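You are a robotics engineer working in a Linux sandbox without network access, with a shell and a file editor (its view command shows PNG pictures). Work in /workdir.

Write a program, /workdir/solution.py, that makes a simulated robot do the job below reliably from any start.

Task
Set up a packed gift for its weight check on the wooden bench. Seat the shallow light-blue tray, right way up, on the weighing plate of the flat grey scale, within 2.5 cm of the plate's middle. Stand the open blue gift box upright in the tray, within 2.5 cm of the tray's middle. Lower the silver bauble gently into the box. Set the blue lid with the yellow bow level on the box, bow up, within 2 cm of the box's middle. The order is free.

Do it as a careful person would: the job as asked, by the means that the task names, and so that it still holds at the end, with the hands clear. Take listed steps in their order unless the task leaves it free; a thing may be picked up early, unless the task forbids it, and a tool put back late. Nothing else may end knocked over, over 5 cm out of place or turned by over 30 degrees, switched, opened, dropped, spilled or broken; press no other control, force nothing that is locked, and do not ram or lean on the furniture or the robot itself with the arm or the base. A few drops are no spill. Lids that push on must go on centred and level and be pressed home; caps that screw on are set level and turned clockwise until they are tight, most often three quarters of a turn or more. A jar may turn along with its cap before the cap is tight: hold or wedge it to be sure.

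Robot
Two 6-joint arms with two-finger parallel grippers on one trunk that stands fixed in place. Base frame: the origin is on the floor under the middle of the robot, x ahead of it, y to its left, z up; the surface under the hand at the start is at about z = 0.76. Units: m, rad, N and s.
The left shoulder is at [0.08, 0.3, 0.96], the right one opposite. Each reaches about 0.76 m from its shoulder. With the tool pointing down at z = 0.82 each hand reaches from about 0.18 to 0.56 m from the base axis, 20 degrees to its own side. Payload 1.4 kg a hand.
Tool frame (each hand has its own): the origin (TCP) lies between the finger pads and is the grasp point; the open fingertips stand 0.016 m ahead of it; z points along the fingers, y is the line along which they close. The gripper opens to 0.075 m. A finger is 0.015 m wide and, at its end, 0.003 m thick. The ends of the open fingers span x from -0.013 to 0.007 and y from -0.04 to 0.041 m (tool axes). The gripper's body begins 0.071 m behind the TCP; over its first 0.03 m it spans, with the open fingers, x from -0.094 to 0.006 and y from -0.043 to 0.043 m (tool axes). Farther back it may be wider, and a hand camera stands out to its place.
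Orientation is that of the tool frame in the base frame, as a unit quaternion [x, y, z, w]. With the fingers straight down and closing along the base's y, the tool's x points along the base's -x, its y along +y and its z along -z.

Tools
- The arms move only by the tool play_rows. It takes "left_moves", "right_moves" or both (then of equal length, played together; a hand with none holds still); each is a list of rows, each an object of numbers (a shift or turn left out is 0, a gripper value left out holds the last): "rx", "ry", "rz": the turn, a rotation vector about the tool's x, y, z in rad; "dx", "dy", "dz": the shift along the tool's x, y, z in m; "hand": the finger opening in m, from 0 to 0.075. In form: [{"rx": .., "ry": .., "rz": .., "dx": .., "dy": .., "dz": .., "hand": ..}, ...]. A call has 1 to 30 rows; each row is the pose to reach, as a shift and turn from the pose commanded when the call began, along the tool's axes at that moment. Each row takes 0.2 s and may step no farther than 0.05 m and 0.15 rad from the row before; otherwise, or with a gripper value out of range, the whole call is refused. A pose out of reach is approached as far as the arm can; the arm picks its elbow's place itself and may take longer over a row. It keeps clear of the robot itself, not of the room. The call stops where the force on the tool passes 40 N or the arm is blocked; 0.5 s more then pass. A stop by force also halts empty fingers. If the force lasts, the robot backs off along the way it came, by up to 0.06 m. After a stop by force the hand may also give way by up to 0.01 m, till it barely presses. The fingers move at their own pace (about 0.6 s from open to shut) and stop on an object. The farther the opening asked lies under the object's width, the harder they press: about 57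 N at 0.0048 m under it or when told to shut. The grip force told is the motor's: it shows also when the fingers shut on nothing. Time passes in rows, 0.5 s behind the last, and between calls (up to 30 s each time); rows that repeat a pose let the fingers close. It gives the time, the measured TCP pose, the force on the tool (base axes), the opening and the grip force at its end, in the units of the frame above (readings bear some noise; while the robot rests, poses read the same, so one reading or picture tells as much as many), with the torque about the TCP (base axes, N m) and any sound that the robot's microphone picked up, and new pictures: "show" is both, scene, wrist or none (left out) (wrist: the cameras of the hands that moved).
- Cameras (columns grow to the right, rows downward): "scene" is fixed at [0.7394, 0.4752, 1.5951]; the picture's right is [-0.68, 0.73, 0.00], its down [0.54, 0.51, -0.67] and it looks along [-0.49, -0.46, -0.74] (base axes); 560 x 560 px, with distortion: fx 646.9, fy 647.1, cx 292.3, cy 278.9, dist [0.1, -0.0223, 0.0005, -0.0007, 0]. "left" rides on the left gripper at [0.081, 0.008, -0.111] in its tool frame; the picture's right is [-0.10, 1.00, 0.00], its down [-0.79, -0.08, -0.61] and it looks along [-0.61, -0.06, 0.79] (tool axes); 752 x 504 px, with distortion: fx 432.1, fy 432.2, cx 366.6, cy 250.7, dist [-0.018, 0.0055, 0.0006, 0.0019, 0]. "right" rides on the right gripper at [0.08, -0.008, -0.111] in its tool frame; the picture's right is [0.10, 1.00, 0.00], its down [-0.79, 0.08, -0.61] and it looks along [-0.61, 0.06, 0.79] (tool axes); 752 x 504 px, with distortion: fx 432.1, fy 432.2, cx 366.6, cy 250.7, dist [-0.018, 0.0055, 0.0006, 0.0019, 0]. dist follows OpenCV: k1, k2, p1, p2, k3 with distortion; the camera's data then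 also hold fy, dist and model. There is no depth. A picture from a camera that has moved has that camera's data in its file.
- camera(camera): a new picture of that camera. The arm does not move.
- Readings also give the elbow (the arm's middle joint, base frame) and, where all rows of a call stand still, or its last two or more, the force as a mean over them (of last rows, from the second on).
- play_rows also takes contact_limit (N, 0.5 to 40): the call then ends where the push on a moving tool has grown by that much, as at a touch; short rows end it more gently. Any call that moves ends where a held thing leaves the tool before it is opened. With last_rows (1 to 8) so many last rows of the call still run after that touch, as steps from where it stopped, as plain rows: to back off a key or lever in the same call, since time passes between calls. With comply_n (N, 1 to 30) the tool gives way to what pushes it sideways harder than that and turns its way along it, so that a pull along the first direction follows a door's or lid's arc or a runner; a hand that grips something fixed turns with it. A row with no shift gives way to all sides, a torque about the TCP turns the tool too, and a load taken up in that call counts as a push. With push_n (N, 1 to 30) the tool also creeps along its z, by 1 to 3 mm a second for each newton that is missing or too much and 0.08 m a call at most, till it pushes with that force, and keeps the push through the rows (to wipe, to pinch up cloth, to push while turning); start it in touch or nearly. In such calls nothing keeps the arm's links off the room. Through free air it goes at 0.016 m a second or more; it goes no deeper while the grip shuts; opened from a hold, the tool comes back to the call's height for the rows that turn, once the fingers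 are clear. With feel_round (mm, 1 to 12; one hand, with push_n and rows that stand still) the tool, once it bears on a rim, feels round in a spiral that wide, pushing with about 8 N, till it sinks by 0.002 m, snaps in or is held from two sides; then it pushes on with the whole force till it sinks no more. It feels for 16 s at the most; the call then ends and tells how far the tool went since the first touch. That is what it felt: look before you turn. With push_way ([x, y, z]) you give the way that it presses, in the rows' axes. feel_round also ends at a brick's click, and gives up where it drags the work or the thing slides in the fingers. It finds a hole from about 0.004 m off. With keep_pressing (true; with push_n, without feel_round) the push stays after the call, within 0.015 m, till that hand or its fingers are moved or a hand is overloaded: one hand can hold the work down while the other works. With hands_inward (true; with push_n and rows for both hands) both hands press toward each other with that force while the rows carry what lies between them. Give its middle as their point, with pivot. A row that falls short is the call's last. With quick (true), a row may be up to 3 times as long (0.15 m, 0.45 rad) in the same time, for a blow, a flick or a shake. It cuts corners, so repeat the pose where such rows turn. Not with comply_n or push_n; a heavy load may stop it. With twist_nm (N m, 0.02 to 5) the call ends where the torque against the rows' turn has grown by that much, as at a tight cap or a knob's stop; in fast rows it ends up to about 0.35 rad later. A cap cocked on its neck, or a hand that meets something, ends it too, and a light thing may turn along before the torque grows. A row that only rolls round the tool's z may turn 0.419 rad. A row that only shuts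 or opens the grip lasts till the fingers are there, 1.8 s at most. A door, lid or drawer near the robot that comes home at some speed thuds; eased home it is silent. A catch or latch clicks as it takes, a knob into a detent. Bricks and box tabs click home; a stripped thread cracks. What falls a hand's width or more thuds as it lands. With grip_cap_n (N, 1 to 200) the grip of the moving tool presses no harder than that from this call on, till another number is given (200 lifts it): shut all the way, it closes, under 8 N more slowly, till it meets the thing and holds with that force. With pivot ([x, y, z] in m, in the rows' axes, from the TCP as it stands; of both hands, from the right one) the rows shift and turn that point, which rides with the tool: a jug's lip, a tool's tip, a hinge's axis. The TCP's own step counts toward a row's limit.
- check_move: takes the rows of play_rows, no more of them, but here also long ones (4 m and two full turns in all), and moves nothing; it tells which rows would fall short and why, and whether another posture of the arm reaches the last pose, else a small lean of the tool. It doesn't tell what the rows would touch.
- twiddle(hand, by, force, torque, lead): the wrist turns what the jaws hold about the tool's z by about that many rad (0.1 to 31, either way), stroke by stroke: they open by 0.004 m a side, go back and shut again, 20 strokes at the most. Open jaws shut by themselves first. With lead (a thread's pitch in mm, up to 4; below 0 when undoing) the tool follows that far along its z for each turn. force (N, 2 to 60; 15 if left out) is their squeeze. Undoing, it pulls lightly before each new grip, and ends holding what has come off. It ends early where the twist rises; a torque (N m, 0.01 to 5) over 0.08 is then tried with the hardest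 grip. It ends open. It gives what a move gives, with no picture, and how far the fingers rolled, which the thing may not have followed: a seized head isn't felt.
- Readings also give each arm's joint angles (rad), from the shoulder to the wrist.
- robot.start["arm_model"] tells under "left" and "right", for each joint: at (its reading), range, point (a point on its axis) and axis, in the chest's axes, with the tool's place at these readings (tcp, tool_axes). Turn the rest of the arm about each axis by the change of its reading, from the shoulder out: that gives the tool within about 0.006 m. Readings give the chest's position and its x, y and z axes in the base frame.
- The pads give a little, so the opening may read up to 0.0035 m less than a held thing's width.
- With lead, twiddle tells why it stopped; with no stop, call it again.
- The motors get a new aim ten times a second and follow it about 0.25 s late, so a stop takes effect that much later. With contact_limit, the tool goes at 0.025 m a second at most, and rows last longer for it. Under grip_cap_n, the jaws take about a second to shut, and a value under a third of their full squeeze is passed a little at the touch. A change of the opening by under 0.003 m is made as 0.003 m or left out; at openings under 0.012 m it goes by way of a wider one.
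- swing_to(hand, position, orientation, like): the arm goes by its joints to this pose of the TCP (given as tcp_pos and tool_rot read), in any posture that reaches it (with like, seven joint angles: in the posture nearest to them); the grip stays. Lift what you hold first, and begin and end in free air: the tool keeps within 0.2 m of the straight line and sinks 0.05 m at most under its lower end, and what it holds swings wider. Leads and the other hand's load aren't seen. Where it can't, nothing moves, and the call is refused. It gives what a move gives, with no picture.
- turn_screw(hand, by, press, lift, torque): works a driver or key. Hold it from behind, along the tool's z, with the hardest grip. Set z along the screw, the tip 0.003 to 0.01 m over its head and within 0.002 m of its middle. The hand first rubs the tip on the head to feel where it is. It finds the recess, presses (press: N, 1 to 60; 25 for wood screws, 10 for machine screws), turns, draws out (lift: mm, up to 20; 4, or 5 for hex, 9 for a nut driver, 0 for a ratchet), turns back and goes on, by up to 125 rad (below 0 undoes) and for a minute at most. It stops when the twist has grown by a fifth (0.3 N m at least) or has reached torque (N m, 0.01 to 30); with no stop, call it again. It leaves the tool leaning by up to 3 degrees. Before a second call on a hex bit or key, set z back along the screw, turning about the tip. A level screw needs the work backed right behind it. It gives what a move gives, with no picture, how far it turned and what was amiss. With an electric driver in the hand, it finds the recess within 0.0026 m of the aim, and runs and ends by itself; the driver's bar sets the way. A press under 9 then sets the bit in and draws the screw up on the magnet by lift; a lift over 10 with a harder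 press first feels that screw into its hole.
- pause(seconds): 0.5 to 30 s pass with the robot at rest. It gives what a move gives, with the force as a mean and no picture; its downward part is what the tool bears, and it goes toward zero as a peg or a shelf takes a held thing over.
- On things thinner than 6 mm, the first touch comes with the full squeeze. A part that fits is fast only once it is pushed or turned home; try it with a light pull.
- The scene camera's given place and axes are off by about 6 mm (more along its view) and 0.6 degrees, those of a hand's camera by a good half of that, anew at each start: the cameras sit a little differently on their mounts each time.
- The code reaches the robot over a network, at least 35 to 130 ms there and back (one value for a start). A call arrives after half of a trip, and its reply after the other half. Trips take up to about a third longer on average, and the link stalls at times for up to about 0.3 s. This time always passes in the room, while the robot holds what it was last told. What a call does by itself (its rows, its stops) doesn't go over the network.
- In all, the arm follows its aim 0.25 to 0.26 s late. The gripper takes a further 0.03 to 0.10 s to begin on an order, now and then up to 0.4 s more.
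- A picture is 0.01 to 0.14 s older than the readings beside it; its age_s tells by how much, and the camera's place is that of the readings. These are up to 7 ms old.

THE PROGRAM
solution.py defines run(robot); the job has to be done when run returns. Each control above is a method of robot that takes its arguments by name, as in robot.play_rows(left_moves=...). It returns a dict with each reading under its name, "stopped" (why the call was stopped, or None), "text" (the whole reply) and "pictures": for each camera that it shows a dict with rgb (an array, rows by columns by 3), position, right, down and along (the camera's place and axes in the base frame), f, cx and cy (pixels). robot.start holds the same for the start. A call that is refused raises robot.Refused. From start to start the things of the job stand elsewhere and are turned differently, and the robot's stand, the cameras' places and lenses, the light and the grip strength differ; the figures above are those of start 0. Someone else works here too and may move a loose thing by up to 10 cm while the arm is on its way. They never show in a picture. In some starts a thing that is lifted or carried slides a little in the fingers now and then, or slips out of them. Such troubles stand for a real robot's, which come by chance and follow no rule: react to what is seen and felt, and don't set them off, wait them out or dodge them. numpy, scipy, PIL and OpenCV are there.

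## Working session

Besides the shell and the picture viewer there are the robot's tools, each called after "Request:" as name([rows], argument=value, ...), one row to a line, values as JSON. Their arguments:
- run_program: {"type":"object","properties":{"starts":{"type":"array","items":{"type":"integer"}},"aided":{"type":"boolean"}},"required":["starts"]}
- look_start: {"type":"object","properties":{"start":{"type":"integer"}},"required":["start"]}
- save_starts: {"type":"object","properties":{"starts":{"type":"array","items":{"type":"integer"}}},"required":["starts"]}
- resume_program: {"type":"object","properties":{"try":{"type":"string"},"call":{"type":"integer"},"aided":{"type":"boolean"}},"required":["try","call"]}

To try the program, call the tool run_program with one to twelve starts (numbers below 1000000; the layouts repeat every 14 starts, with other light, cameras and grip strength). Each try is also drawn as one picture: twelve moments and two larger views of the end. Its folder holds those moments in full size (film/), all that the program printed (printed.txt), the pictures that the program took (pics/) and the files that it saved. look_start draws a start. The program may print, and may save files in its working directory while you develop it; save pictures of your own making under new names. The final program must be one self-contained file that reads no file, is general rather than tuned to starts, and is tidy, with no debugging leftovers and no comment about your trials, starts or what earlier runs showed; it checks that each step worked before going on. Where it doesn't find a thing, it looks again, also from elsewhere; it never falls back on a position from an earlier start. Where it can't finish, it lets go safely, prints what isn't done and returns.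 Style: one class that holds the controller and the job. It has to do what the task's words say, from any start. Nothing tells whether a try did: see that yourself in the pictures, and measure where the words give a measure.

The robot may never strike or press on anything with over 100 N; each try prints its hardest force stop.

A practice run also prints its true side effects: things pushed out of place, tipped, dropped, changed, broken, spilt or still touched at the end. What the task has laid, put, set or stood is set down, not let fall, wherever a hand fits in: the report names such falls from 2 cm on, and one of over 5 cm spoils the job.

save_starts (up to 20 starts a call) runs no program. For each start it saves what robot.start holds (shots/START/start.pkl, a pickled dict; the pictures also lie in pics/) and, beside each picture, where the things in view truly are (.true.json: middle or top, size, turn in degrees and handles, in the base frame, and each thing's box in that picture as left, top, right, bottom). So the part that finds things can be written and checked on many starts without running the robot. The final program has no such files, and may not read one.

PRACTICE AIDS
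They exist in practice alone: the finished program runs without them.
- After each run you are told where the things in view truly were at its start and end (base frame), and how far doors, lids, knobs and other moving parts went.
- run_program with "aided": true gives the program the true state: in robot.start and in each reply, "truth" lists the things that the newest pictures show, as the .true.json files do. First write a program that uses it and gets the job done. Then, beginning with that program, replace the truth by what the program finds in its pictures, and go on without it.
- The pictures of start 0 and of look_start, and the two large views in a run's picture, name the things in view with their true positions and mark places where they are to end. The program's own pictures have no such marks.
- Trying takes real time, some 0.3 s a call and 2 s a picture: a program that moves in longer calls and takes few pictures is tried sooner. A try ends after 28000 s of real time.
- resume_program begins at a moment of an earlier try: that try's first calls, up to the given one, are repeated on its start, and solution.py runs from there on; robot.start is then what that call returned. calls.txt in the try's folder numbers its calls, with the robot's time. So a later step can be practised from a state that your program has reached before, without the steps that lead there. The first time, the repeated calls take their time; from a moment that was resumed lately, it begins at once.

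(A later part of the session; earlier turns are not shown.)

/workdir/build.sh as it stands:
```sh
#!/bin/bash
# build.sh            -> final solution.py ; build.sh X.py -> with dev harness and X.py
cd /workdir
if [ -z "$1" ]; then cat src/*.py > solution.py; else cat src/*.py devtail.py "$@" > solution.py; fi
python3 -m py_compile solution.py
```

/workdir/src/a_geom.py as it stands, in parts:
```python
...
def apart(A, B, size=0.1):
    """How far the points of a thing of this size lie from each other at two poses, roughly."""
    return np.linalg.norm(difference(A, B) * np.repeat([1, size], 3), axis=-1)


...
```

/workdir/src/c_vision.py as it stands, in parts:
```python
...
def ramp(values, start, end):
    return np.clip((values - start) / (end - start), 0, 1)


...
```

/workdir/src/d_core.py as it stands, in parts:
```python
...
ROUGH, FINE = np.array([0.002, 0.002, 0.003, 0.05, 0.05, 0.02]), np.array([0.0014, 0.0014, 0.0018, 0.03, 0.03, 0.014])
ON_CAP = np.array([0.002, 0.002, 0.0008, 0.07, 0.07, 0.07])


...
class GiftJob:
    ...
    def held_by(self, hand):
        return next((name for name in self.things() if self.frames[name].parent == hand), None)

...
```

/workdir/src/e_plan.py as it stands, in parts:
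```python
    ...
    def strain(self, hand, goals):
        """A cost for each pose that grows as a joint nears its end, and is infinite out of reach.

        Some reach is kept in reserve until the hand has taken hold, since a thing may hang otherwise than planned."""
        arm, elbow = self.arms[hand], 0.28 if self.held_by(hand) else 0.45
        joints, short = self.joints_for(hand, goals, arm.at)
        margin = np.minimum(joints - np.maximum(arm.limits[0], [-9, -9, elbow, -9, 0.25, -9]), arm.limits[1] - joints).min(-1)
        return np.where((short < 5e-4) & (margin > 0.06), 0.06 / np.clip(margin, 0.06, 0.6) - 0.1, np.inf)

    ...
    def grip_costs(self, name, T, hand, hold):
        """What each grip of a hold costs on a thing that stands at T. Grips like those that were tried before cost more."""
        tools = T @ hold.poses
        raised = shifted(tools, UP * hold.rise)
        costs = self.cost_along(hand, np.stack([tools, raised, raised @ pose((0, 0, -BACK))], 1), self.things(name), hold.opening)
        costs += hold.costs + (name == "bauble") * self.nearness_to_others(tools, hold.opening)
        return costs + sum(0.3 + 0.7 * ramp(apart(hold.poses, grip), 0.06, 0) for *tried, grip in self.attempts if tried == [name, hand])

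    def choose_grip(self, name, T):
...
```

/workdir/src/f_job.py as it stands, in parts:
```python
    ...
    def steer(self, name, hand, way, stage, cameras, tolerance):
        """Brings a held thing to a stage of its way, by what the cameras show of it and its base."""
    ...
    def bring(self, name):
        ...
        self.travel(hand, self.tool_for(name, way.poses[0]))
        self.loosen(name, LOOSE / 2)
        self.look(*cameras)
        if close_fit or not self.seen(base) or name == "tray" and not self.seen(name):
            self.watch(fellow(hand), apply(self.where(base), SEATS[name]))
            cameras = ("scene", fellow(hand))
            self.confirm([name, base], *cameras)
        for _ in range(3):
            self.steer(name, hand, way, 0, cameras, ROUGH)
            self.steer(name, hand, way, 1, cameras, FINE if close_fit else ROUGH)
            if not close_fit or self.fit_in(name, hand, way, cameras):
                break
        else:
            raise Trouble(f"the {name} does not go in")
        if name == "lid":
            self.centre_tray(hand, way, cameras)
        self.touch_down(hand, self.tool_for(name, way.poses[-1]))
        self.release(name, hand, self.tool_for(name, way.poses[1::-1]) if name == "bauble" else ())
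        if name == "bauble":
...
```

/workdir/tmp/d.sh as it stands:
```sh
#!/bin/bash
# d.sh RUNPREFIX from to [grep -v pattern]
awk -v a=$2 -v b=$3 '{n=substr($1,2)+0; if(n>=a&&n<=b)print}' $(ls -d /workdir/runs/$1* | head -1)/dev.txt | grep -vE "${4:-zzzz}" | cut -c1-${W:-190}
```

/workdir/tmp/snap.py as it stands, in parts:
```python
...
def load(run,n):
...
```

View /workdir/runs/033_start119/film.png

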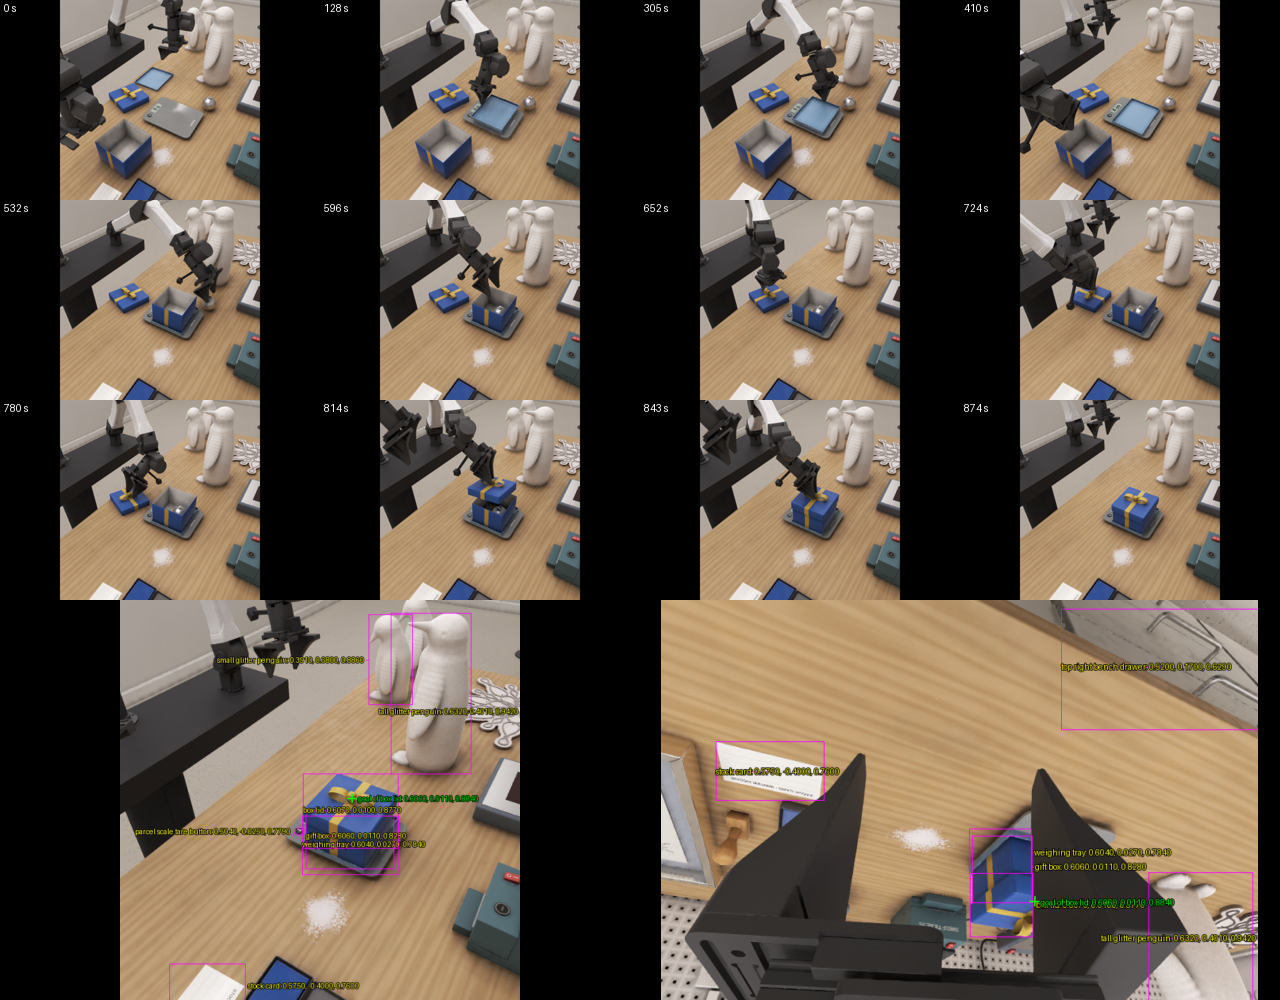

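```bash
cd /workdir; W=180 tmp/d.sh 033_start119 33 102 | sed 's/ lid:[^ ]*//; s/ bauble:[^ ]*//; s/ box:[^ ]*//' 
```

```text
#33 fingers left 0.0 {'grip_cap_n': 25} -> 0.0011 22.7 
#34 glide left 20 to [297. 248. 801.] top 801 err [-2.7  0.4 -0.8  0.   0.7 -0.2] F [2.2, -0.9, -3.4] gap 0.0011
#35 look scene pic 21  tray:44/0/1.00/0.58/s3 scale:82/0/1.00/0.95/s0
#36 look left pic 22  tray:63/2/0.97/0.51/s12 scale:71/0/0.88/0.94/s1
#36    in hand [ 1.1 -0.   2.7 -0.2  0.5  0.1]
#36 WAY tilt 29 hd -90 seat [ 0. -5.  0.] c0.20
#38 glide left 319 to [538.  44. 825.] top 865 err [ 1.2 -0.4  8.5 -0.2 -0.6 -0.2] F [-2.6, 1.5, -1.0] gap 0.0011
#39 look scene pic 23  (tray:45/14/0.75/0.57) (scale:56/0/0.95/0.22)
#40 look left pic 24  tray:78/0/1.00/0.39/s1 (box:19/1/0.95/0.85) scale:115/0/0.93/0.80/s13
#47 settle 7 calls miss 7.6 [ 6.7 -3.1 19.6 -1.3 -2.7 -0.2]
#48 look scene pic 25  tray:57/0/1.00/0.56/s7 scale:56/0/0.97/0.70/s4
#49 look left pic 26  tray:89/0/1.00/0.46/s14 scale:117/0/0.93/0.94/s23
#49    in hand [ 0.2  0.4  1.3  0.7 -0.3 -0.1]
#49    rel tray [ -4.7 -13.3   1.2] yaw 0.1 lean 1.4 doubt 0.7
#55 settle 6 calls miss 0.5 [ 0.3  0.1 -0.9  0.4  1.   0. ]
#56 look scene pic 27  (tray:44/13/0.77/0.57) scale:57/0/1.00/0.55/s3
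#57 look left pic 28  tray:80/0/1.00/0.44/s9 (box:19/0/1.00/0.85) scale:122/0/1.00/0.86/s4
#57    in hand [-0.1  0.6  1.2 -0.9 -0.2 -0. ]
#64 settle 7 calls miss 4.3 [ 3.3 -1.1 11.5  0.  -1.8  0.1]
#65 look scene pic 29  tray:43/0/1.00/0.57/s10 scale:59/0/0.98/0.73/s1
#66 look left pic 30  tray:90/0/1.00/0.47/s20 scale:130/0/0.94/0.63/s7
#66    in hand [ 1.3 -0.2  0.8  1.2  0.3 -0.3]
#66    rel tray [-0.9 -8.6 -0.1] yaw 0.3 lean 0.7 doubt 0.7
#73 settle 7 calls miss 3.3 [ 2.5 -0.9  9.1 -0.6  0.3 -0.1]
#74 look scene pic 31  tray:57/0/0.98/0.60/s15 scale:60/0/0.98/0.70/s3
#75 look left pic 32  tray:87/0/1.00/0.47/s20 scale:122/0/0.96/0.65/s14
#75    in hand [ 2.6 -0.1 -0.2  0.6  1.  -0.1]
#75    rel tray [ -1.4 -10.4   1.3] yaw -0.1 lean 1.4 doubt 0.7
#82 settle 7 calls miss 0.7 [ 1.1  0.2 -0.2 -1.2  0.7  0. ]
#83 look scene pic 33  tray:58/0/1.00/0.57/s12 scale:61/0/0.98/0.78/s3
#84 look left pic 34  tray:86/0/0.99/0.44/s10 scale:125/11/0.89/0.83/s43
#84    in hand [ 5.   0.1 -0.2  0.6  1.2 -0.1]
#84    rel tray [ 1.5 -4.4 -1.7] yaw 0.2 lean 2.4 doubt 0.8
#91 glide left 5 to [537.  42. 809.] top 812 err [ 1.4 -0.1  6.8 -0.6 -0.6  0. ] F [-14.9, 5.3, -1.1] gap 0.0013
#91 settle 7 calls miss 2.7 [-1.6  0.3 -7.7  0.6  0.6 -0. ]
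#92 look scene pic 35  (tray:42/0/0.72/0.54) scale:56/0/0.97/0.46/s22
#93 look left pic 36  tray:80/0/1.00/0.45/s7 (box:19/0/1.00/0.85) scale:123/0/1.00/0.95/s7
#93    in hand [ 4.   0.6 -0.1 -0.3  1.2 -0.3]
#100 settle 7 calls miss 4.2 [ 4.1 -1.  10.3 -1.5 -2.9  0. ]
#101 look scene pic 37  tray:40/0/1.00/0.41/s25 scale:60/0/0.98/0.79/s15
#102 look left pic 38  tray:88/0/1.00/0.50/s21 scale:114/0/0.92/0.93/s27
#102    in hand [ 6.1  0.3 -0.1  0.9  1.2 -0.7]
#102    rel tray [ -3.  -11.7   1.2] yaw 0.5 lean 2.1 doubt 0.6
#102 SAY Trouble: the tray does not come over its place.
#102 SURVEY
```

```bash
cd /workdir; W=180 tmp/d.sh 033_start119 154 204 | sed 's/ lid:[^ ]*//; s/ bauble:[^ ]*//; s/ tray:[^ ]*//' 
```

```text
#154 look right pic 62  box:85/0/1.00/0.97/s4 scale:40/0/0.98/0.83/s5
#154 placed {'tray'} tray [ 0.6 -4.3  0. ] 0.3
#154 PLAN box right tilt 37>37 hd -7>-0 at [-11. -64.] seat [-11.   2.   0.] c0.67
#154 PICK box right [ 525.2 -284.   847. ]
#155 glide right 238 to [ 501. -281.  921.] top 977 err [-2.9 -0.5 -7.   0.2  1.5 -0.1] F [-2.4, 0.0, 0.9] gap 0.036
#156 look scene pic 63  box:108/0/0.89/0.95/s1 scale:65/0/1.00/0.89/s2
#157 look right pic 64  box:74/3/0.79/0.98/s49
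#158 glide right 47 to [ 537. -282.  890.] top 913 err [ 0.9  0.3  2.6 -0.2 -0.7  0. ] F [-4.5, -0.5, 0.8] gap 0.036
#161 settle 4 calls miss 0.9 [ 0.5 -1.  -1.7 -0.6  0.3 -0.3]
#162 look scene pic 65  box:82/0/0.89/0.87/s28 scale:65/0/1.00/0.89/s2
#163 look right pic 66  box:64/10/0.76/0.98/s1
#164 glide right 10 to [ 528. -286.  893.] top 893 err [ 0.8  1.  -2.5  0.1  0.4 -0. ] F [4.1, -0.4, 0.0] gap 0.036
#165 settle 2 calls miss 0.9 [-0.7  0.9 -2.   0.4  0.   0.2]
#166 look scene pic 67  box:86/0/0.82/0.92/s2 scale:65/0/1.00/0.89/s2
#167 look right pic 68  (box:56/9/0.66/0.98)
#168 glide right 44 to [ 528. -286.  851.] top 894 err [ 1.4  1.7  0.8  0.3 -0.1  0.3] F [-0.3, -1.1, 2.4] gap 0.036
#171 settle 4 calls miss 1.0 [ 0.9  0.5  1.2  0.  -0.1 -0. ]
#172 look scene pic 69  box:81/0/0.84/0.87/s1 scale:65/0/1.00/0.88/s2
#173 look right pic 70  box:78/2/0.89/0.96/s35
#174 glide right 11 to [ 535. -287.  853.] top 853 err [-0.4 -0.6  0.9 -0.2 -0.2 -0.3] F [-3.8, -0.5, 0.1] gap 0.036
#174 settle 1 calls miss 0.8 [ 0.4  0.6 -0.9  0.2  0.2  0.3]
#175 look scene pic 71  box:74/0/0.80/0.91/s26 scale:65/0/1.00/0.88/s2
#176 look right pic 72  (box:23/9/0.29/0.96)
#177 glide right 11 to [ 528. -287.  852.] top 852 err [-1.3 -0.4 -2.1  0.3  0.2  0.5] F [4.3, -0.7, 0.1] gap 0.036
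#179 settle 3 calls miss 0.7 [-0.5  0.3  0.8  0.4  0.4  0.1]
#180 look scene pic 73  box:82/0/0.85/0.90/s3 scale:65/0/1.00/0.87/s1
#181 look right pic 74  box:79/4/0.88/0.96/s22
#181 SAY Trouble: the right hand does not come to the box.
#181 SURVEY
#182 glide right 43 to [ 529. -288.  894.] top 894 err [-0.2  1.1 -0.7  0.2  0.   0.5] F [1.1, -0.2, -2.3] gap 0.036
#183 glide right 279 to [ 270. -270.  980.] top 987 err [-0.   2.4  0.9  0.6  0.2  0.4] F [-0.6, -0.7, 0.6] gap 0.0751
#184 look scene pic 75  box:114/0/0.91/0.96/s3 scale:65/0/1.00/0.89/s2
#185 look left pic 76  box:55/0/1.00/0.96/s20 scale:40/0/1.00/0.70/s5
#186 look right pic 77  box:68/0/0.99/0.97/s2 scale:39/0/0.97/0.80/s3
#186 placed {'tray'} tray [ 0.5 -4.4  0.3] 0.4
#186 PLAN box right tilt 37>38 hd 83>90 at [-63. -12.] seat [-11.   2.   0.] c1.06
#186 PICK box right [ 477.2 -226.6  847.2]
#188 glide right 246 to [ 475. -250.  921.] top 980 err [ 0.4 -1.3  1.6 -0.3 -0.1 -0.1] F [-3.9, 1.4, -0.3] gap 0.036
#189 look scene pic 78  box:114/0/0.91/0.95/s2 scale:65/0/1.00/0.88/s1
#190 look right pic 79  scale:34/0/0.92/0.44/s3
#191 glide right 42 to [ 477. -225.  889.] top 926 err [ 0.6  0.5  0.   0.5 -0.3  0.1] F [0.4, -0.3, 1.7] gap 0.036
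#191 settle 1 calls miss 0.5 [-0.6 -0.5 -0.  -0.5  0.3 -0.1]
#192 look scene pic 80  box:108/0/0.90/0.92/s2 scale:65/0/1.00/0.89/s2
#193 look right pic 81  (tray:28/0/0.90/0.24) box:49/0/1.00/0.94/s2 (scale:18/0/0.95/0.80)
#194 settle 1 calls miss 0.9 [-0.5  1.6 -0.3 -1.   0.1  0.1]
#195 look scene pic 82  box:109/0/0.91/0.93/s1 scale:65/0/1.00/0.89/s1
#196 look right pic 83  (tray:28/0/0.88/0.23) box:47/0/1.00/0.94/s1 (scale:18/0/0.95/0.80)
#197 glide right 42 to [ 477. -225.  847.] top 889 err [-1.   1.4  0.4  0.2  0.3 -0.1] F [0.0, -0.9, 1.3] gap 0.036
#198 settle 2 calls miss 0.8 [ 1.   0.2 -0.4  0.2 -0.1 -0.2]
#199 look scene pic 84  box:100/0/0.89/0.93/s1 scale:65/0/1.00/0.88/s1
#200 look right pic 85  box:111/0/1.00/0.96/s0 (bauble:12/0/1.00/0.85)
#201 fingers right 0.0 {'grip_cap_n': 25} -> 0.0025 24.2 
#202 glide right 20 to [ 476. -226.  866.] top 866 err [-2.9 -0.4 -3.7 -0.1  1.1 -0.2] F [0.9, 0.2, -3.4] gap 0.0025
#203 look scene pic 86  box:104/0/0.90/0.91/s0 scale:65/0/1.00/0.89/s1
#204 look right pic 87  box:119/0/1.00/0.96/s1
#204    in hand [ 0.7  0.9 -1.   0.8 -0.  -0.2]
#204 WAY tilt 37 hd 90 seat [-11.   2.   0.] c0.05
```

```bash
cd /workdir; cat tmp/tr.py; python3 - <<'E'
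import pickle,numpy as np
np.set_printoptions(precision=3,suppress=True,linewidth=200)
L=pickle.load(open('runs/033_start119/log.pkl','rb'))
for n in list(range(37,48))+list(range(50,56))+list(range(58,65)):
    name,k,o=L[n-1]
    if name!='play_rows':continue
    r=k['left_moves'][-1]
    print(n,len(k['left_moves']),np.array([r[a] for a in ('dx','dy','dz')])*1000,np.array([r[a] for a in ('rx','ry','rz')]),np.array(o['left_tcp_pos'])*1000,np.array(o['left_joint angles'])[[0,1,3,4,5,6]],o['left_force'])
print(L[44][2]['text'])
E
```

```text
import pickle,sys,glob,numpy as np,re
# trace of true tray/box places over calls
for run in sys.argv[1:]:
  for d in sorted(glob.glob('/workdir/runs/'+run)):
    L=pickle.load(open(d+'/log.pkl','rb'));ev={}
    for l in open(d+'/dev.txt'):
        m=re.match(r'#(\d+) (PLAN \w+|FIT_IN \w+ \w+|fingers \w+ 0\.0[1-9]|SAY .{25})',l)
        if m:ev.setdefault(int(m[1]),[]).append(m[2].replace('fingers','open').replace(' 0.0',' '))
    out=[];last={};pan=None
    for i,(n,k,o) in enumerate(L,1):
        for t in o.get('truth') or ():
            if t['name']=='parcel scale':pan=np.array(t['centre'][:2])+[0.018,0]
            if t['name'] in('weighing tray','gift box') and 'centre' in t and pan is not None:
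                p=(np.array(t['centre'][:2])-pan)*1000;c=t['name'][0]
                if np.abs(p).max()<40 and t['foot_top_z'][0]<0.7815 and (c not in last or np.abs(p-last[c]).max()>1.5):last[c]=p;out.append('#%d %s(%.0f,%.0f,%.0f°)'%(i,'T' if c=='w' else 'B',*p,(t['yaw']+45)%90-45))
        out+=['[%d %s]'%(i,e) for e in ev.get(i,())]
    print(d[-12:],*out,'\n')
37 24 [-204.9    145.097   43.589] [-0.007  0.007  0.015] [436.4  39.3 849.5] [ 0.527  0.703  1.393  0.85   1.136 -1.012] [-8.1, 3.3, -0.2]
38 24 [ 9.024 95.313 17.302] [-0.016 -0.012  0.01 ] [532.5  35.1 825.4] [ 0.442  1.189  0.595  1.18   1.115 -1.105] [-2.6, 1.5, -1.0]
41 9 [12.927  6.293  8.282] [-0.004  0.008  0.004] [537.3  40.7 812.8] [ 0.429  1.225  0.567  1.18   1.117 -1.119] [-5.1, 1.4, -0.4]
42 8 [-1.74   0.284 -0.817] [-0.     0.009 -0.005] [538.1  40.  811.8] [ 0.429  1.25   0.525  1.203  1.117 -1.119] [0.9, 0.0, -0.5]
43 9 [1.254 0.164 1.1  ] [ 0.004  0.008 -0.003] [537.2  41.2 805. ] [ 0.431  1.271  0.508  1.211  1.126 -1.119] [2.1, -1.0, -1.8]
44 11 [-1.947 -0.878 -1.087] [ 0.007 -0.001 -0.001] [536.3  41.9 807.9] [ 0.429  1.278  0.483  1.236  1.124 -1.119] [-10.1, 4.2, -1.5]
45 10 [-1.243  0.922 -2.257] [-0.003 -0.002 -0.   ] [537.2  41.3 813. ] [ 0.431  1.276  0.464  1.248  1.124 -1.119] [-10.0, 4.7, -1.8]
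46 8 [-1.345  0.701 -1.287] [-0.004 -0.002  0.004] [543.4  38.6 821.9] [ 0.429  1.292  0.4    1.271  1.124 -1.119] [2.3, -1.7, 1.0]
47 7 [ 2.461 -2.235  2.17 ] [ 0.012  0.004 -0.008] [534.9  42.4 803.7] [ 0.429  1.335  0.38   1.3    1.124 -1.119] [7.2, -4.2, -1.6]
50 9 [-6.674  7.295 -2.501] [-0.027 -0.022  0.018] [546.3  36.3 819. ] [ 0.431  1.307  0.382  1.262  1.121 -1.121] [-0.2, -0.3, 0.5]
51 7 [ 5.594 -3.556  5.677] [ 0.016  0.014 -0.009] [542.1  38.4 804.9] [ 0.429  1.335  0.382  1.265  1.121 -1.121] [5.9, -2.7, -2.0]
52 11 [-0.286  0.693 -3.712] [ 0.003 -0.007 -0.   ] [539.8  39.8 806.8] [ 0.428  1.335  0.374  1.285  1.114 -1.121] [-1.0, -0.5, -2.1]
53 11 [-2.199 -0.49  -1.746] [-0.003  0.003 -0.001] [540.1  40.  809.6] [ 0.428  1.323  0.387  1.278  1.115 -1.122] [7.1, -2.9, -2.7]
54 10 [ 0.862 -1.441 -0.275] [ 0.005  0.002 -0.002] [539.9  39.4 817.7] [ 0.429  1.325  0.351  1.309  1.115 -1.121] [1.9, -0.3, 1.2]
55 6 [-0.318  2.755  0.133] [-0.012  0.003  0.005] [543.4  38.2 820.9] [ 0.429  1.333  0.321  1.314  1.117 -1.121] [0.2, -0.9, 1.4]
58 10 [ 5.956 -1.718 14.885] [ 0.017 -0.005 -0.007] [541.9  38.8 799.7] [ 0.429  1.319  0.433  1.23   1.117 -1.121] [-1.7, 0.8, -0.8]
59 9 [-0.217 -1.48  -4.162] [ 0.001  0.007 -0.002] [540.7  39.  802.6] [ 0.429  1.37   0.318  1.306  1.117 -1.121] [1.7, -1.0, -1.0]
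60 8 [2.73  0.827 6.416] [ 0.005  0.002 -0.002] [542.7  38.  800.5] [ 0.429  1.37   0.326  1.288  1.115 -1.121] [-0.4, -0.2, 0.8]
61 9 [-1.887  0.536 -2.721] [-0.003 -0.004  0.002] [542.1  37.5 799.6] [ 0.429  1.379  0.312  1.297  1.114 -1.121] [-0.2, 0.6, 0.1]
62 10 [ 0.376  0.25  -1.452] [-0.003  0.007  0.   ] [542.7  37.9 800.2] [ 0.429  1.358  0.354  1.272  1.115 -1.121] [2.4, -0.9, 0.6]
63 9 [-1.543 -1.49  -2.568] [ 0.004 -0.005 -0.002] [540.8  38.7 809.2] [ 0.429  1.356  0.321  1.311  1.115 -1.121] [-4.7, 2.0, 0.2]
64 7 [-0.094  1.398  1.232] [-0.004 -0.002  0.003] [541.5  38.5 799.7] [ 0.429  1.384  0.302  1.307  1.115 -1.121] [3.7, -1.4, -0.6]
time_s: 107.4
left_tcp_pos: [0.5372, 0.0413, 0.813]
left_tool_rot: [0.692, 0.683, -0.182, 0.144]
left_force: [-10.0, 4.7, -1.8]
left_wrist_torque: [-0.04, -0.02, -0.02]
left_finger_gap: 0.0011
left_grip_force: 22.5
left_joint angles: [0.431, 1.276, 0.0, 0.464, 1.248, 1.124, -1.119]
left_elbow: [0.3077, 0.1859, 1.037]
right_tcp_pos: [0.2721, -0.274, 0.9821]
right_tool_rot: [-0.149, 0.976, 0.007, 0.16]
right_force: [0.4, -0.7, -0.1]
right_wrist_torque: [-0.03, 0.02, -0.02]
right_finger_gap: 0.0751
right_grip_force: 0.1
right_joint angles: [0.143, -0.36, 0.0, 2.103, 1.075, 1.555, -0.159]
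right_elbow: [-0.0121, -0.31, 1.207]
left joints allow a turn about the tool's z of: [0.873, 0.0]
chest position: [0.0001, -0.0, 0.9601]
chest axes: [[1.0, 0.0, 0.0], [0.0, 1.0, 0.0], [0.0, 0.0, 1.0]]
```

```bash
cd /workdir; OMP_NUM_THREADS=1 python3 tmp/snap.py 033_start119 157 163 173 176 box
```

```text
157 right  box:74/3/0.79/0.63/0.98
163 right  box:64/10/0.76/0.47/0.98
173 right  box:78/2/0.89/0.34/0.96
176 right  (box:23/9/0.29/0.41/0.96)
```

View /workdir/tmp/a.png

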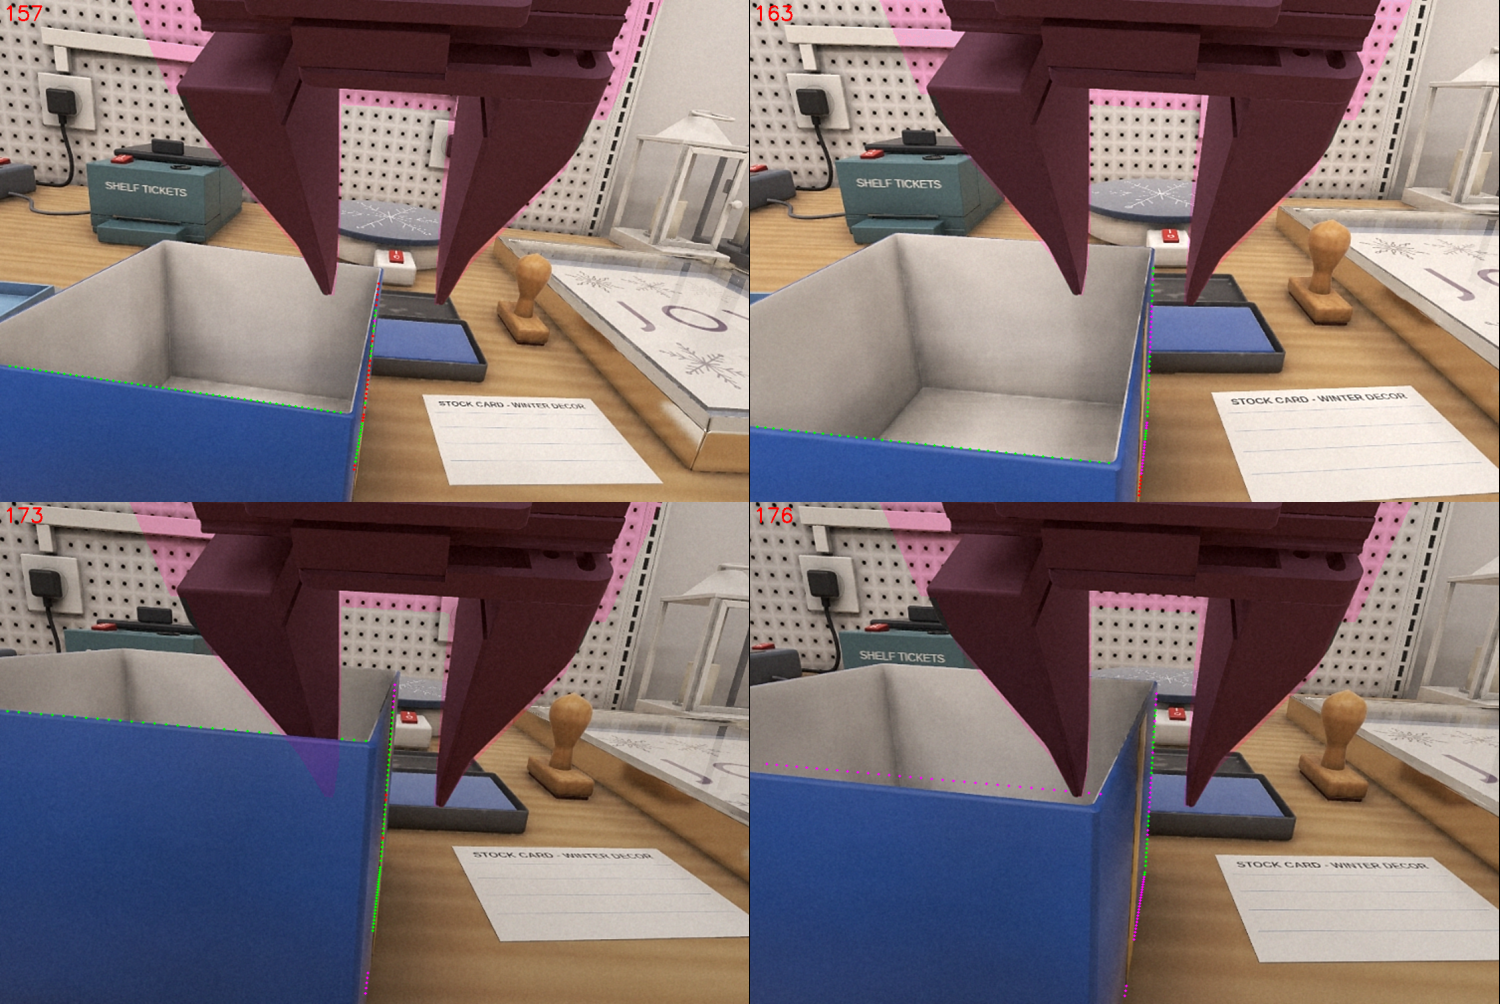

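```bash
cd /workdir; python3 - <<'E'
p='src/e_plan.py';s=open(p).read()
s=s.replace("0.28 if self.held_by(hand) else 0.45","0.35 if self.held_by(hand) else 0.5")
s=s.replace("""        return costs + sum(0.3 + 0.7 * ramp(apart(hold.poses, grip), 0.06, 0) for *tried, grip in self.attempts if tried == [name, hand])
""","""        tried = [grip for *attempt, grip in self.attempts if attempt == [name, hand]]
        return costs + 0.35 * sum(0.3 + 0.7 * ramp(apart(hold.poses, grip), 0.06, 0) for grip in tried) ** 2
""")
open(p,'w').write(s)
p='src/d_core.py';s=open(p).read()
s=s.replace("""ON_CAP = np.array([0.002, 0.002, 0.0008, 0.07, 0.07, 0.07])
""","""COARSE, ON_CAP = np.array([0.004, 0.004, 0.005, 0.05, 0.05, 0.03]), np.array([0.002, 0.002, 0.0008, 0.07, 0.07, 0.07])
STAGE_TOLERANCES = dict(tray=(COARSE, COARSE), box=(ROUGH, FINE), bauble=(ROUGH, ROUGH), lid=(ROUGH, FINE))
""")
open(p,'w').write(s)
p='src/f_job.py';s=open(p).read()
s=s.replace("""            self.steer(name, hand, way, 0, cameras, ROUGH)
            self.steer(name, hand, way, 1, cameras, FINE if close_fit else ROUGH)
""","""            for stage, tolerance in enumerate(STAGE_TOLERANCES[name]):
                self.steer(name, hand, way, stage, cameras, tolerance)
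""")
open(p,'w').write(s)
E
sed -i 's/d=OVER_BENCH-TP\[.scale.\]\[:3,3\]-\[0.042,0.371,0\];j.free=np.hypot(d\[:,0\]\/0.085,d\[:,1\]\/0.1)>1/d=OVER_BENCH-TP["scale"][:3,3]-[0.042,0.371,0];j.free=np.hypot(d[...,0]\/0.08,d[...,1]\/0.085)>1/' tmp/t13.py
(OMP_NUM_THREADS=1 python3 tmp/t13.py 0 1 2 3 4 5 6 > tmp/r1.txt &); OMP_NUM_THREADS=1 python3 tmp/t13.py 7 8 9 10 11 12 13 > tmp/r2.txt; sleep 15; cat tmp/r1.txt tmp/r2.txt | sed 's/ seat \[[^]]*\]//g'
```

```text
0 26.5 tray l t9>9 hd -90>-90 el 0.82 c0.51|box r t29>29 hd 10>-0 el 1.02 c0.56|bauble l t33>33 hd -33>0 room 8/7 el 1.13 c6.74|lid l t41>41 hd -75>6 el 1.15 c0.99|
1 21.1 tray l t29>29 hd -0>-0 el 0.99 c0.55|box r t41>41 hd -9>-0 el 1.03 c0.83|bauble l t29>37 hd -4>-0 room 39/7 el 0.84 c5.96|lid r t53>53 hd 56>6 el 1.09 c1.10|
2 40.7 tray l t25>25 hd -0>-0 el 1.06 c0.45|box r t25>25 hd 16>-0 el 1.05 c0.49|bauble l t21>33 hd 3>-0 room 30/7 el 0.88 c4.91|lid r t37>37 hd 85>6 el 1.14 c0.85|
3 19.4 tray l t37>37 hd -90>-90 el 0.78 c1.17|box r t37>37 hd -10>0 el 1.10 c0.67|cap l t61>53 hd 33>0 room 22/22 el 0.99 c10.52|bauble l t49>49 hd 23>0 room 32/5 el 0.84 c13.81|lid r t45>45 hd 104>6 el 1.07 c1.08|
4 9.1 tray l t41>41 hd -0>-0 el 0.78 c1.00|box r t45>45 hd 19>-0 el 0.99 c0.87|cap l t61>53 hd 15>-20 room 43/14 el 0.82 c11.61|bauble l t49>61 hd 5>0 room 44/7 el 0.75 c26.51|lid r t53>53 hd 3>6 el 0.98 c1.10|
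5 16.0 tray l t45>45 hd -0>-0 el 0.88 c1.47|box r t53>53 hd -10>0 el 1.08 c0.95|cap l t41>49 hd -5>-10 room 53/19 el 0.85 c9.94|bauble l t37>53 hd -5>0 room 25/4 el 0.78 c14.46|lid l t57>57 hd -1>6 el 0.98 c1.52|
6 26.4 tray l t29>29 hd -0>-0 el 0.83 c0.90|box r t41>41 hd 22>-0 el 1.08 c0.77|bauble l t21>41 hd -60>-0 room 21/7 el 0.87 c4.61|lid l t45>45 hd 18>6 el 0.91 c3.04|
7 17.1 tray l t29>29 hd -0>-0 el 0.99 c0.60|box r t41>41 hd -7>-0 el 1.08 c0.74|bauble l t45>41 hd -21>0 room 15/7 el 0.87 c6.10|none lid|
8 30.4 tray l t13>13 hd -90>-90 el 0.93 c0.40|box r t29>29 hd -12>-0 el 0.96 c0.59|bauble l t29>29 hd 5>-0 room 32/7 el 1.05 c4.66|lid l t41>41 hd -87>6 el 1.20 c0.94|
9 16.7 tray l t41>41 hd -0>-0 el 1.02 c0.75|box r t49>49 hd -22>-0 el 0.90 c1.01|cap l t61>57 hd 22>-0 room 24/20 el 0.94 c10.24|bauble l t49>49 hd 2>-0 room 37/6 el 0.72 c15.94|lid l t53>53 hd 32>6 el 0.85 c1.66|
10 11.4 tray l t45>45 hd -0>-0 el 0.97 c0.96|box r t45>45 hd -16>-0 el 0.99 c0.86|cap l t61>53 hd 24>-20 room 30/14 el 0.82 c11.95|bauble l t49>61 hd 4>0 room 53/7 el 0.75 c28.16|lid r t53>53 hd 73>6 el 0.98 c1.23|
11 26.6 none tray|box r t33>33 hd 19>-0 el 1.00 c0.66|bauble l t29>33 hd -2>-0 room 27/7 el 0.81 c4.69|none lid|
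12 28.4 tray l t21>21 hd -90>-90 el 0.86 c1.30|box r t25>25 hd 5>0 el 1.05 c0.47|bauble l t29>33 hd 7>0 room 42/7 el 0.89 c5.67|lid r t37>37 hd 101>6 el 1.14 c0.90|
13 19.8 tray l t29>29 hd -0>-0 el 0.83 c0.88|box r t41>41 hd -42>-0 el 1.03 c0.83|bauble l t49>41 hd 9>-0 room 31/7 el 0.91 c5.70|lid l t41>41 hd -1>6 el 0.80 c2.24|
```

```bash
cd /workdir; ./build.sh; cp solution.py tmp/before_wrap.py; cp -r src tmp/src_bak9; for f in src/*.py; do awk -v f=${f:4:1} 'length>120{print f":"FNR":"$0}' $f; done
```

```text
a:97:    return np.max([np.interp(index, [0, a, b, index[-1]], heights[[0, a, b, -1]]) for a in index for b in index[a:]] + [heights], 0)
a:121:        points=apply(chest, model["point"])[DRIVEN], axes=axes / np.linalg.norm(axes, axis=1, keepdims=True) @ chest[:3, :3].T,
a:154:        step = np.linalg.solve(back @ slope + (1e-5 + 0.02 * short[..., None, None]) * np.eye(6), back @ error[..., None])[..., 0]
b:11:MIXES = np.array([[-1.0, -0.2, 0.8], [-1.0, 0.0, 1.0], [-0.64, 0.0, 1.0], [-1.2, 2.4, -1.0], [-0.4, 0.0, -0.6]], np.float32)
b:33:    """A shape whose frame is at the middle of its underside; from the height `outlined` up, its outline shows from above only."""
b:39:    return SimpleNamespace(colour=colour, mix=mix, half=np.array(half), height=height, hull=np.vstack(hull), marks=marks,
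b:40:                           spots=[np.array(column) for column in zip(*spots)], symmetry=symmetry, radius=0.0, outlined=outlined)
b:45:    marks = [mark((s * 0.0091, f * (half + 0.0005), low), (s * 0.0091, f * (half + 0.0005), high), (0, f, 0), (-s, 0, 0), BLUE_MIX)
b:71:    marks += [mark((s * 0.0091, f * 0.024, height + 0.0005), (s * 0.0091, f * 0.065, height + 0.0005), UP, (-s, 0, 0), BLUE_MIX)
b:89:    hull = [rounded_ring(0.085 - inset, 0.1102 - inset, z, 0.019 - inset, 5) for inset, z in ((0, 0.0161), (0.0016, top))]
b:97:             for colour, share, lift, count in (("shiny", 0.25, 0.004, 6), ("shiny", 0.6, 0.006, 12), ("beside", 1.2, 0, 18))
b:110:FINGER_SOLIDS = (((0.003, 0, 0.02), (0.003, 0.003, 0.02), (-0.012, 0, 0.016), (0.005, 0.008, -0.007), (-0.022, -0.001, -0.01)),
b:123:WRIST_SOLIDS = [cuboid((-0.094, 0.006), (-0.045, 0.045), (-0.085, -0.066)), cuboid((-0.078, -0.01), (-0.034, 0.034), (-0.15, -0.085)),
b:124:                cuboid((-0.12, -0.01), (-0.034, 0.034), (-0.2, -0.135)), cuboid((0.072, 0.1), (-0.02, 0.02), (-0.13, -0.105)),
b:129:    marks = [mark(*(np.array([a, b]) + [0, gap / 2, 0]) * [1, side, 1], (0.6, 0, -0.8), np.array(falling) * [1, side, 1], DARK_MIX)
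b:135:    return [PALM_SOLID] + [(np.array(solid) + [0, gap / 2, 0]) * [1, side, 1] for side in (-1, 1) for solid in FINGER_SOLIDS]
b:182:    points = [np.linspace(a, b, 2 + int(np.linalg.norm(b - a) / spacing)) for solid in solids for a, b in combinations(solid, 2)]
b:194:        return np.vstack([points / np.maximum(np.linalg.norm(points, axis=1, keepdims=True), 0.01), -UP]) * SHAPES[name].radius
b:224:    return [(pinch(*(normal[:2] * half + way * shift * along[:2]), low, np.arctan2(way * along[1], way * along[0]), tilt),
b:226:            for normal, along in SIDES for way in (-1, 1) for shift in (-0.03, -0.015, 0, 0.015, 0.03) for tilt in TILTS]
b:231:    return [(pinch(0, 0, 0.032, heading + 0.1, tilt), tilt) for heading in (0, np.pi) for tilt in np.radians(np.arange(5, 82, 4))]
b:254:            make_hold(round_grips((-0.0012, 0, 0.0319), (0.005, 0, 0.017), 8), 0.036, (0.009, 0.02), 0.012, 0.028, 15, True)])
b:266:# The play (m, rad) that a thing has in its place, and how far off the middle a close-fitting one may seem while it goes in.
b:278:              lid=((0.19, 0.006, 0.042), (0.19, 0.006, 0.017), (0.19, (-0.005, 0.006), 0.017), (0.19, (-0.005, -0.007), 0.017),
b:301:    poses = np.array([pose(SEATS[name] + np.r_[offset + low * np.resize(shift, 2)[order], lift] + pivot, turn(axis * lean))
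b:303:    return [SimpleNamespace(poses=poses @ flat_pose(0, 0, 0, goal), lead=pivot @ turn(UP * goal), cost=0.12 * abs(wrapped(goal - yaw)))
b:312:        high, low = (hand_axes(np.arctan2(away[1], away[0]) + swing, tilt + more) @ grip[:3, :3].T for more in (0.17, 0))
b:314:            places = SEATS["bauble"] + np.outer([-0.008, offset, offset], away) + np.outer([0.106, short + 0.035, short], UP)
c:17:    """The colour of the bench's wood in a picture. Where little of it shows, its `known` colour in that camera prevails."""
c:23:    return np.median(np.vstack([sample[np.abs(warmth - np.log(known[0] / known[2])) < 0.09], np.tile(known, (150, 1))]), axis=0)
c:37:    colours = dict(blue=deep, yellow=yellow, wood=wood, bluish=bluish, pale=bluish * ramp(depth, 0.72, 0.55) * lit, grey=neutral * lit,
c:38:                   liner=neutral * ramp(light, -1.2, -0.9), shiny=neutral * ramp(light, -0.9, -0.6), dim=ramp(light, -0.05, -0.15),
c:93:    """Which points of a thing the others hide; with `outline`, also those in front of a thing that is alike in colour."""
c:105:    """For many poses (camera frame), how well the picture's colours fit: near 1 for a whole match, below 0 for bare bench.
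c:183:        edges += [(a, b, a - shape.hull.mean(0), shape.mix, 2 * i) for i, (a, b) in enumerate(zip(ring, np.roll(ring, -1, 0)))
c:199:    """Seeks the shape's edges within `reach` steps of where T puts them. A step is a pixel, or more close to the lens."""
c:227:    peak = (fall > 1) & (fall >= np.roll(fall, 1, 1)) & (fall > np.roll(fall, -1, 1)) & (np.abs(steps) <= reach) & ~blocked
c:275:            T = nudged(T, np.linalg.solve(slope.T @ slope + stiffness, slope.T @ error + stiffness @ difference(guess, T)))
c:308:        # Unlike a white patch on the bench, a mirror ball has dim parts inside its outline. In the box, the outline will do.
d:16:OVER_BENCH = np.array([[(x, y, BENCH_Z + 0.05) for y in np.arange(-0.5, 0.5, 0.015)] for x in np.arange(0.45, 0.8, 0.015)])
d:51:    """A step of the joints that mends an error with as little of their sticking and jumping as can be; None if it is not small."""
d:55:    cost = np.where((left < 0.75) & (np.abs(steps).max(1) < 0.06), left ** 2 + np.sum((slopes * JOINT_JUMP) ** 2, (1, 2)), np.inf)
d:76:        self.slots = {name: slice(end - size, end) for (name, size), end in zip(sizes.items(), np.cumsum(list(sizes.values())))}
d:87:            arm.drag, arm.drag_spread = np.c_[np.zeros(6), JOINT_FRICTION], np.eye(2) * (JOINT_FRICTION[:, None, None] * [1, 0.3]) ** 2
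d:184:        self.absorb(BASES[name], name, SimpleNamespace(pose=square, error=np.zeros(6), slope=np.diag(np.reciprocal(PLAY[name]))))
d:291:        places = places[np.min([np.linalg.norm(places - arm.points[0], axis=1) for arm in self.arms.values()], axis=0) < 0.78]
d:305:        """Seeks a thing in the current views, upright anywhere or at any lean near where it was; says whether it was found."""
d:306:        guesses = [(T, STANDING) for T in self.sightings(name)] + [(T, ASTRAY) for other, T in self.things().items() if other == name]
d:329:        arm.read = pose(self.readings[hand + "_tcp_pos"], Rotation.from_quat(self.readings[hand + "_tool_rot"]).as_matrix())
d:338:        arm.joints = arm.joints + np.linalg.lstsq(arm_chain(arm, arm.joints)[1], difference(read, arm.read), rcond=0.01)[0]
d:379:        self.follow(hand, np.hstack([np.interp(easing(steps[-1]) * steps[-1], steps, joint) for joint in joints.T]), gap, free)
e:10:        margin = np.minimum(joints - np.maximum(arm.limits[0], [-9, -9, elbow, -9, 0.25, -9]), arm.limits[1] - joints).min(-1)
e:14:        """The least distance of each set of points from these things, and from the hand's fellow and the robot's chest."""
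e:19:            distances += [distance_to("hand", self.where(fellow(hand)), points) - 0.04, distance_to("chest", self.chest, points) - 0.024]
e:40:        distances = KDTree(unknown[:, :2]).query(apply_each(tools, np.vstack(gripper_solids(gap) + WRIST_SOLIDS))[..., :2])[0]
e:59:        stages = np.array([[*way.poses[:-3:-1], way.poses[0], nudged(way.poses[1], difference(*way.poses[:2]) / 2)] for way in ways])
e:62:        total = self.cost_along(hand, tools.reshape(-1, *tools.shape[2:]), things, hold.widths[1]).reshape(len(ways), -1)
e:68:        """What each grip of a hold costs on a thing that stands at T. Grips like those that were tried before cost more."""
e:71:        costs = self.cost_along(hand, np.stack([tools, raised, raised @ pose((0, 0, -BACK))], 1), self.things(name), hold.opening)
e:77:        """The best hand, grip and way for bringing a thing from T to its place. A delicate hold needs a thing to stand as it stood."""
e:97:        places = places[(bare.mean(1) > 0.8) & (self.clearance(points, self.things(name)) > 0.02) & (apart(places, T) > 0.03)]
e:117:            self.glide(hand, goals[np.argmin(np.minimum(self.strain(hand, goals), 9) + 0.5 * np.arange(len(goals)))], 0.015)
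f:25:        """Looks again and makes sure of these things. Of a held bauble, which the fingers hide, their gap tells enough."""
f:29:            if not (self.seen(name) or name == "bauble" and parent in HANDS and self.holds(parent) or self.seek_near(name)):
f:170:        """Moves a thing to a free place from which it can be brought at a cost under the bound; says whether there was one."""
f:256:                waiting = [name for name in BASES if name not in self.placed and (name != "tray" or "box" not in self.placed)]
```

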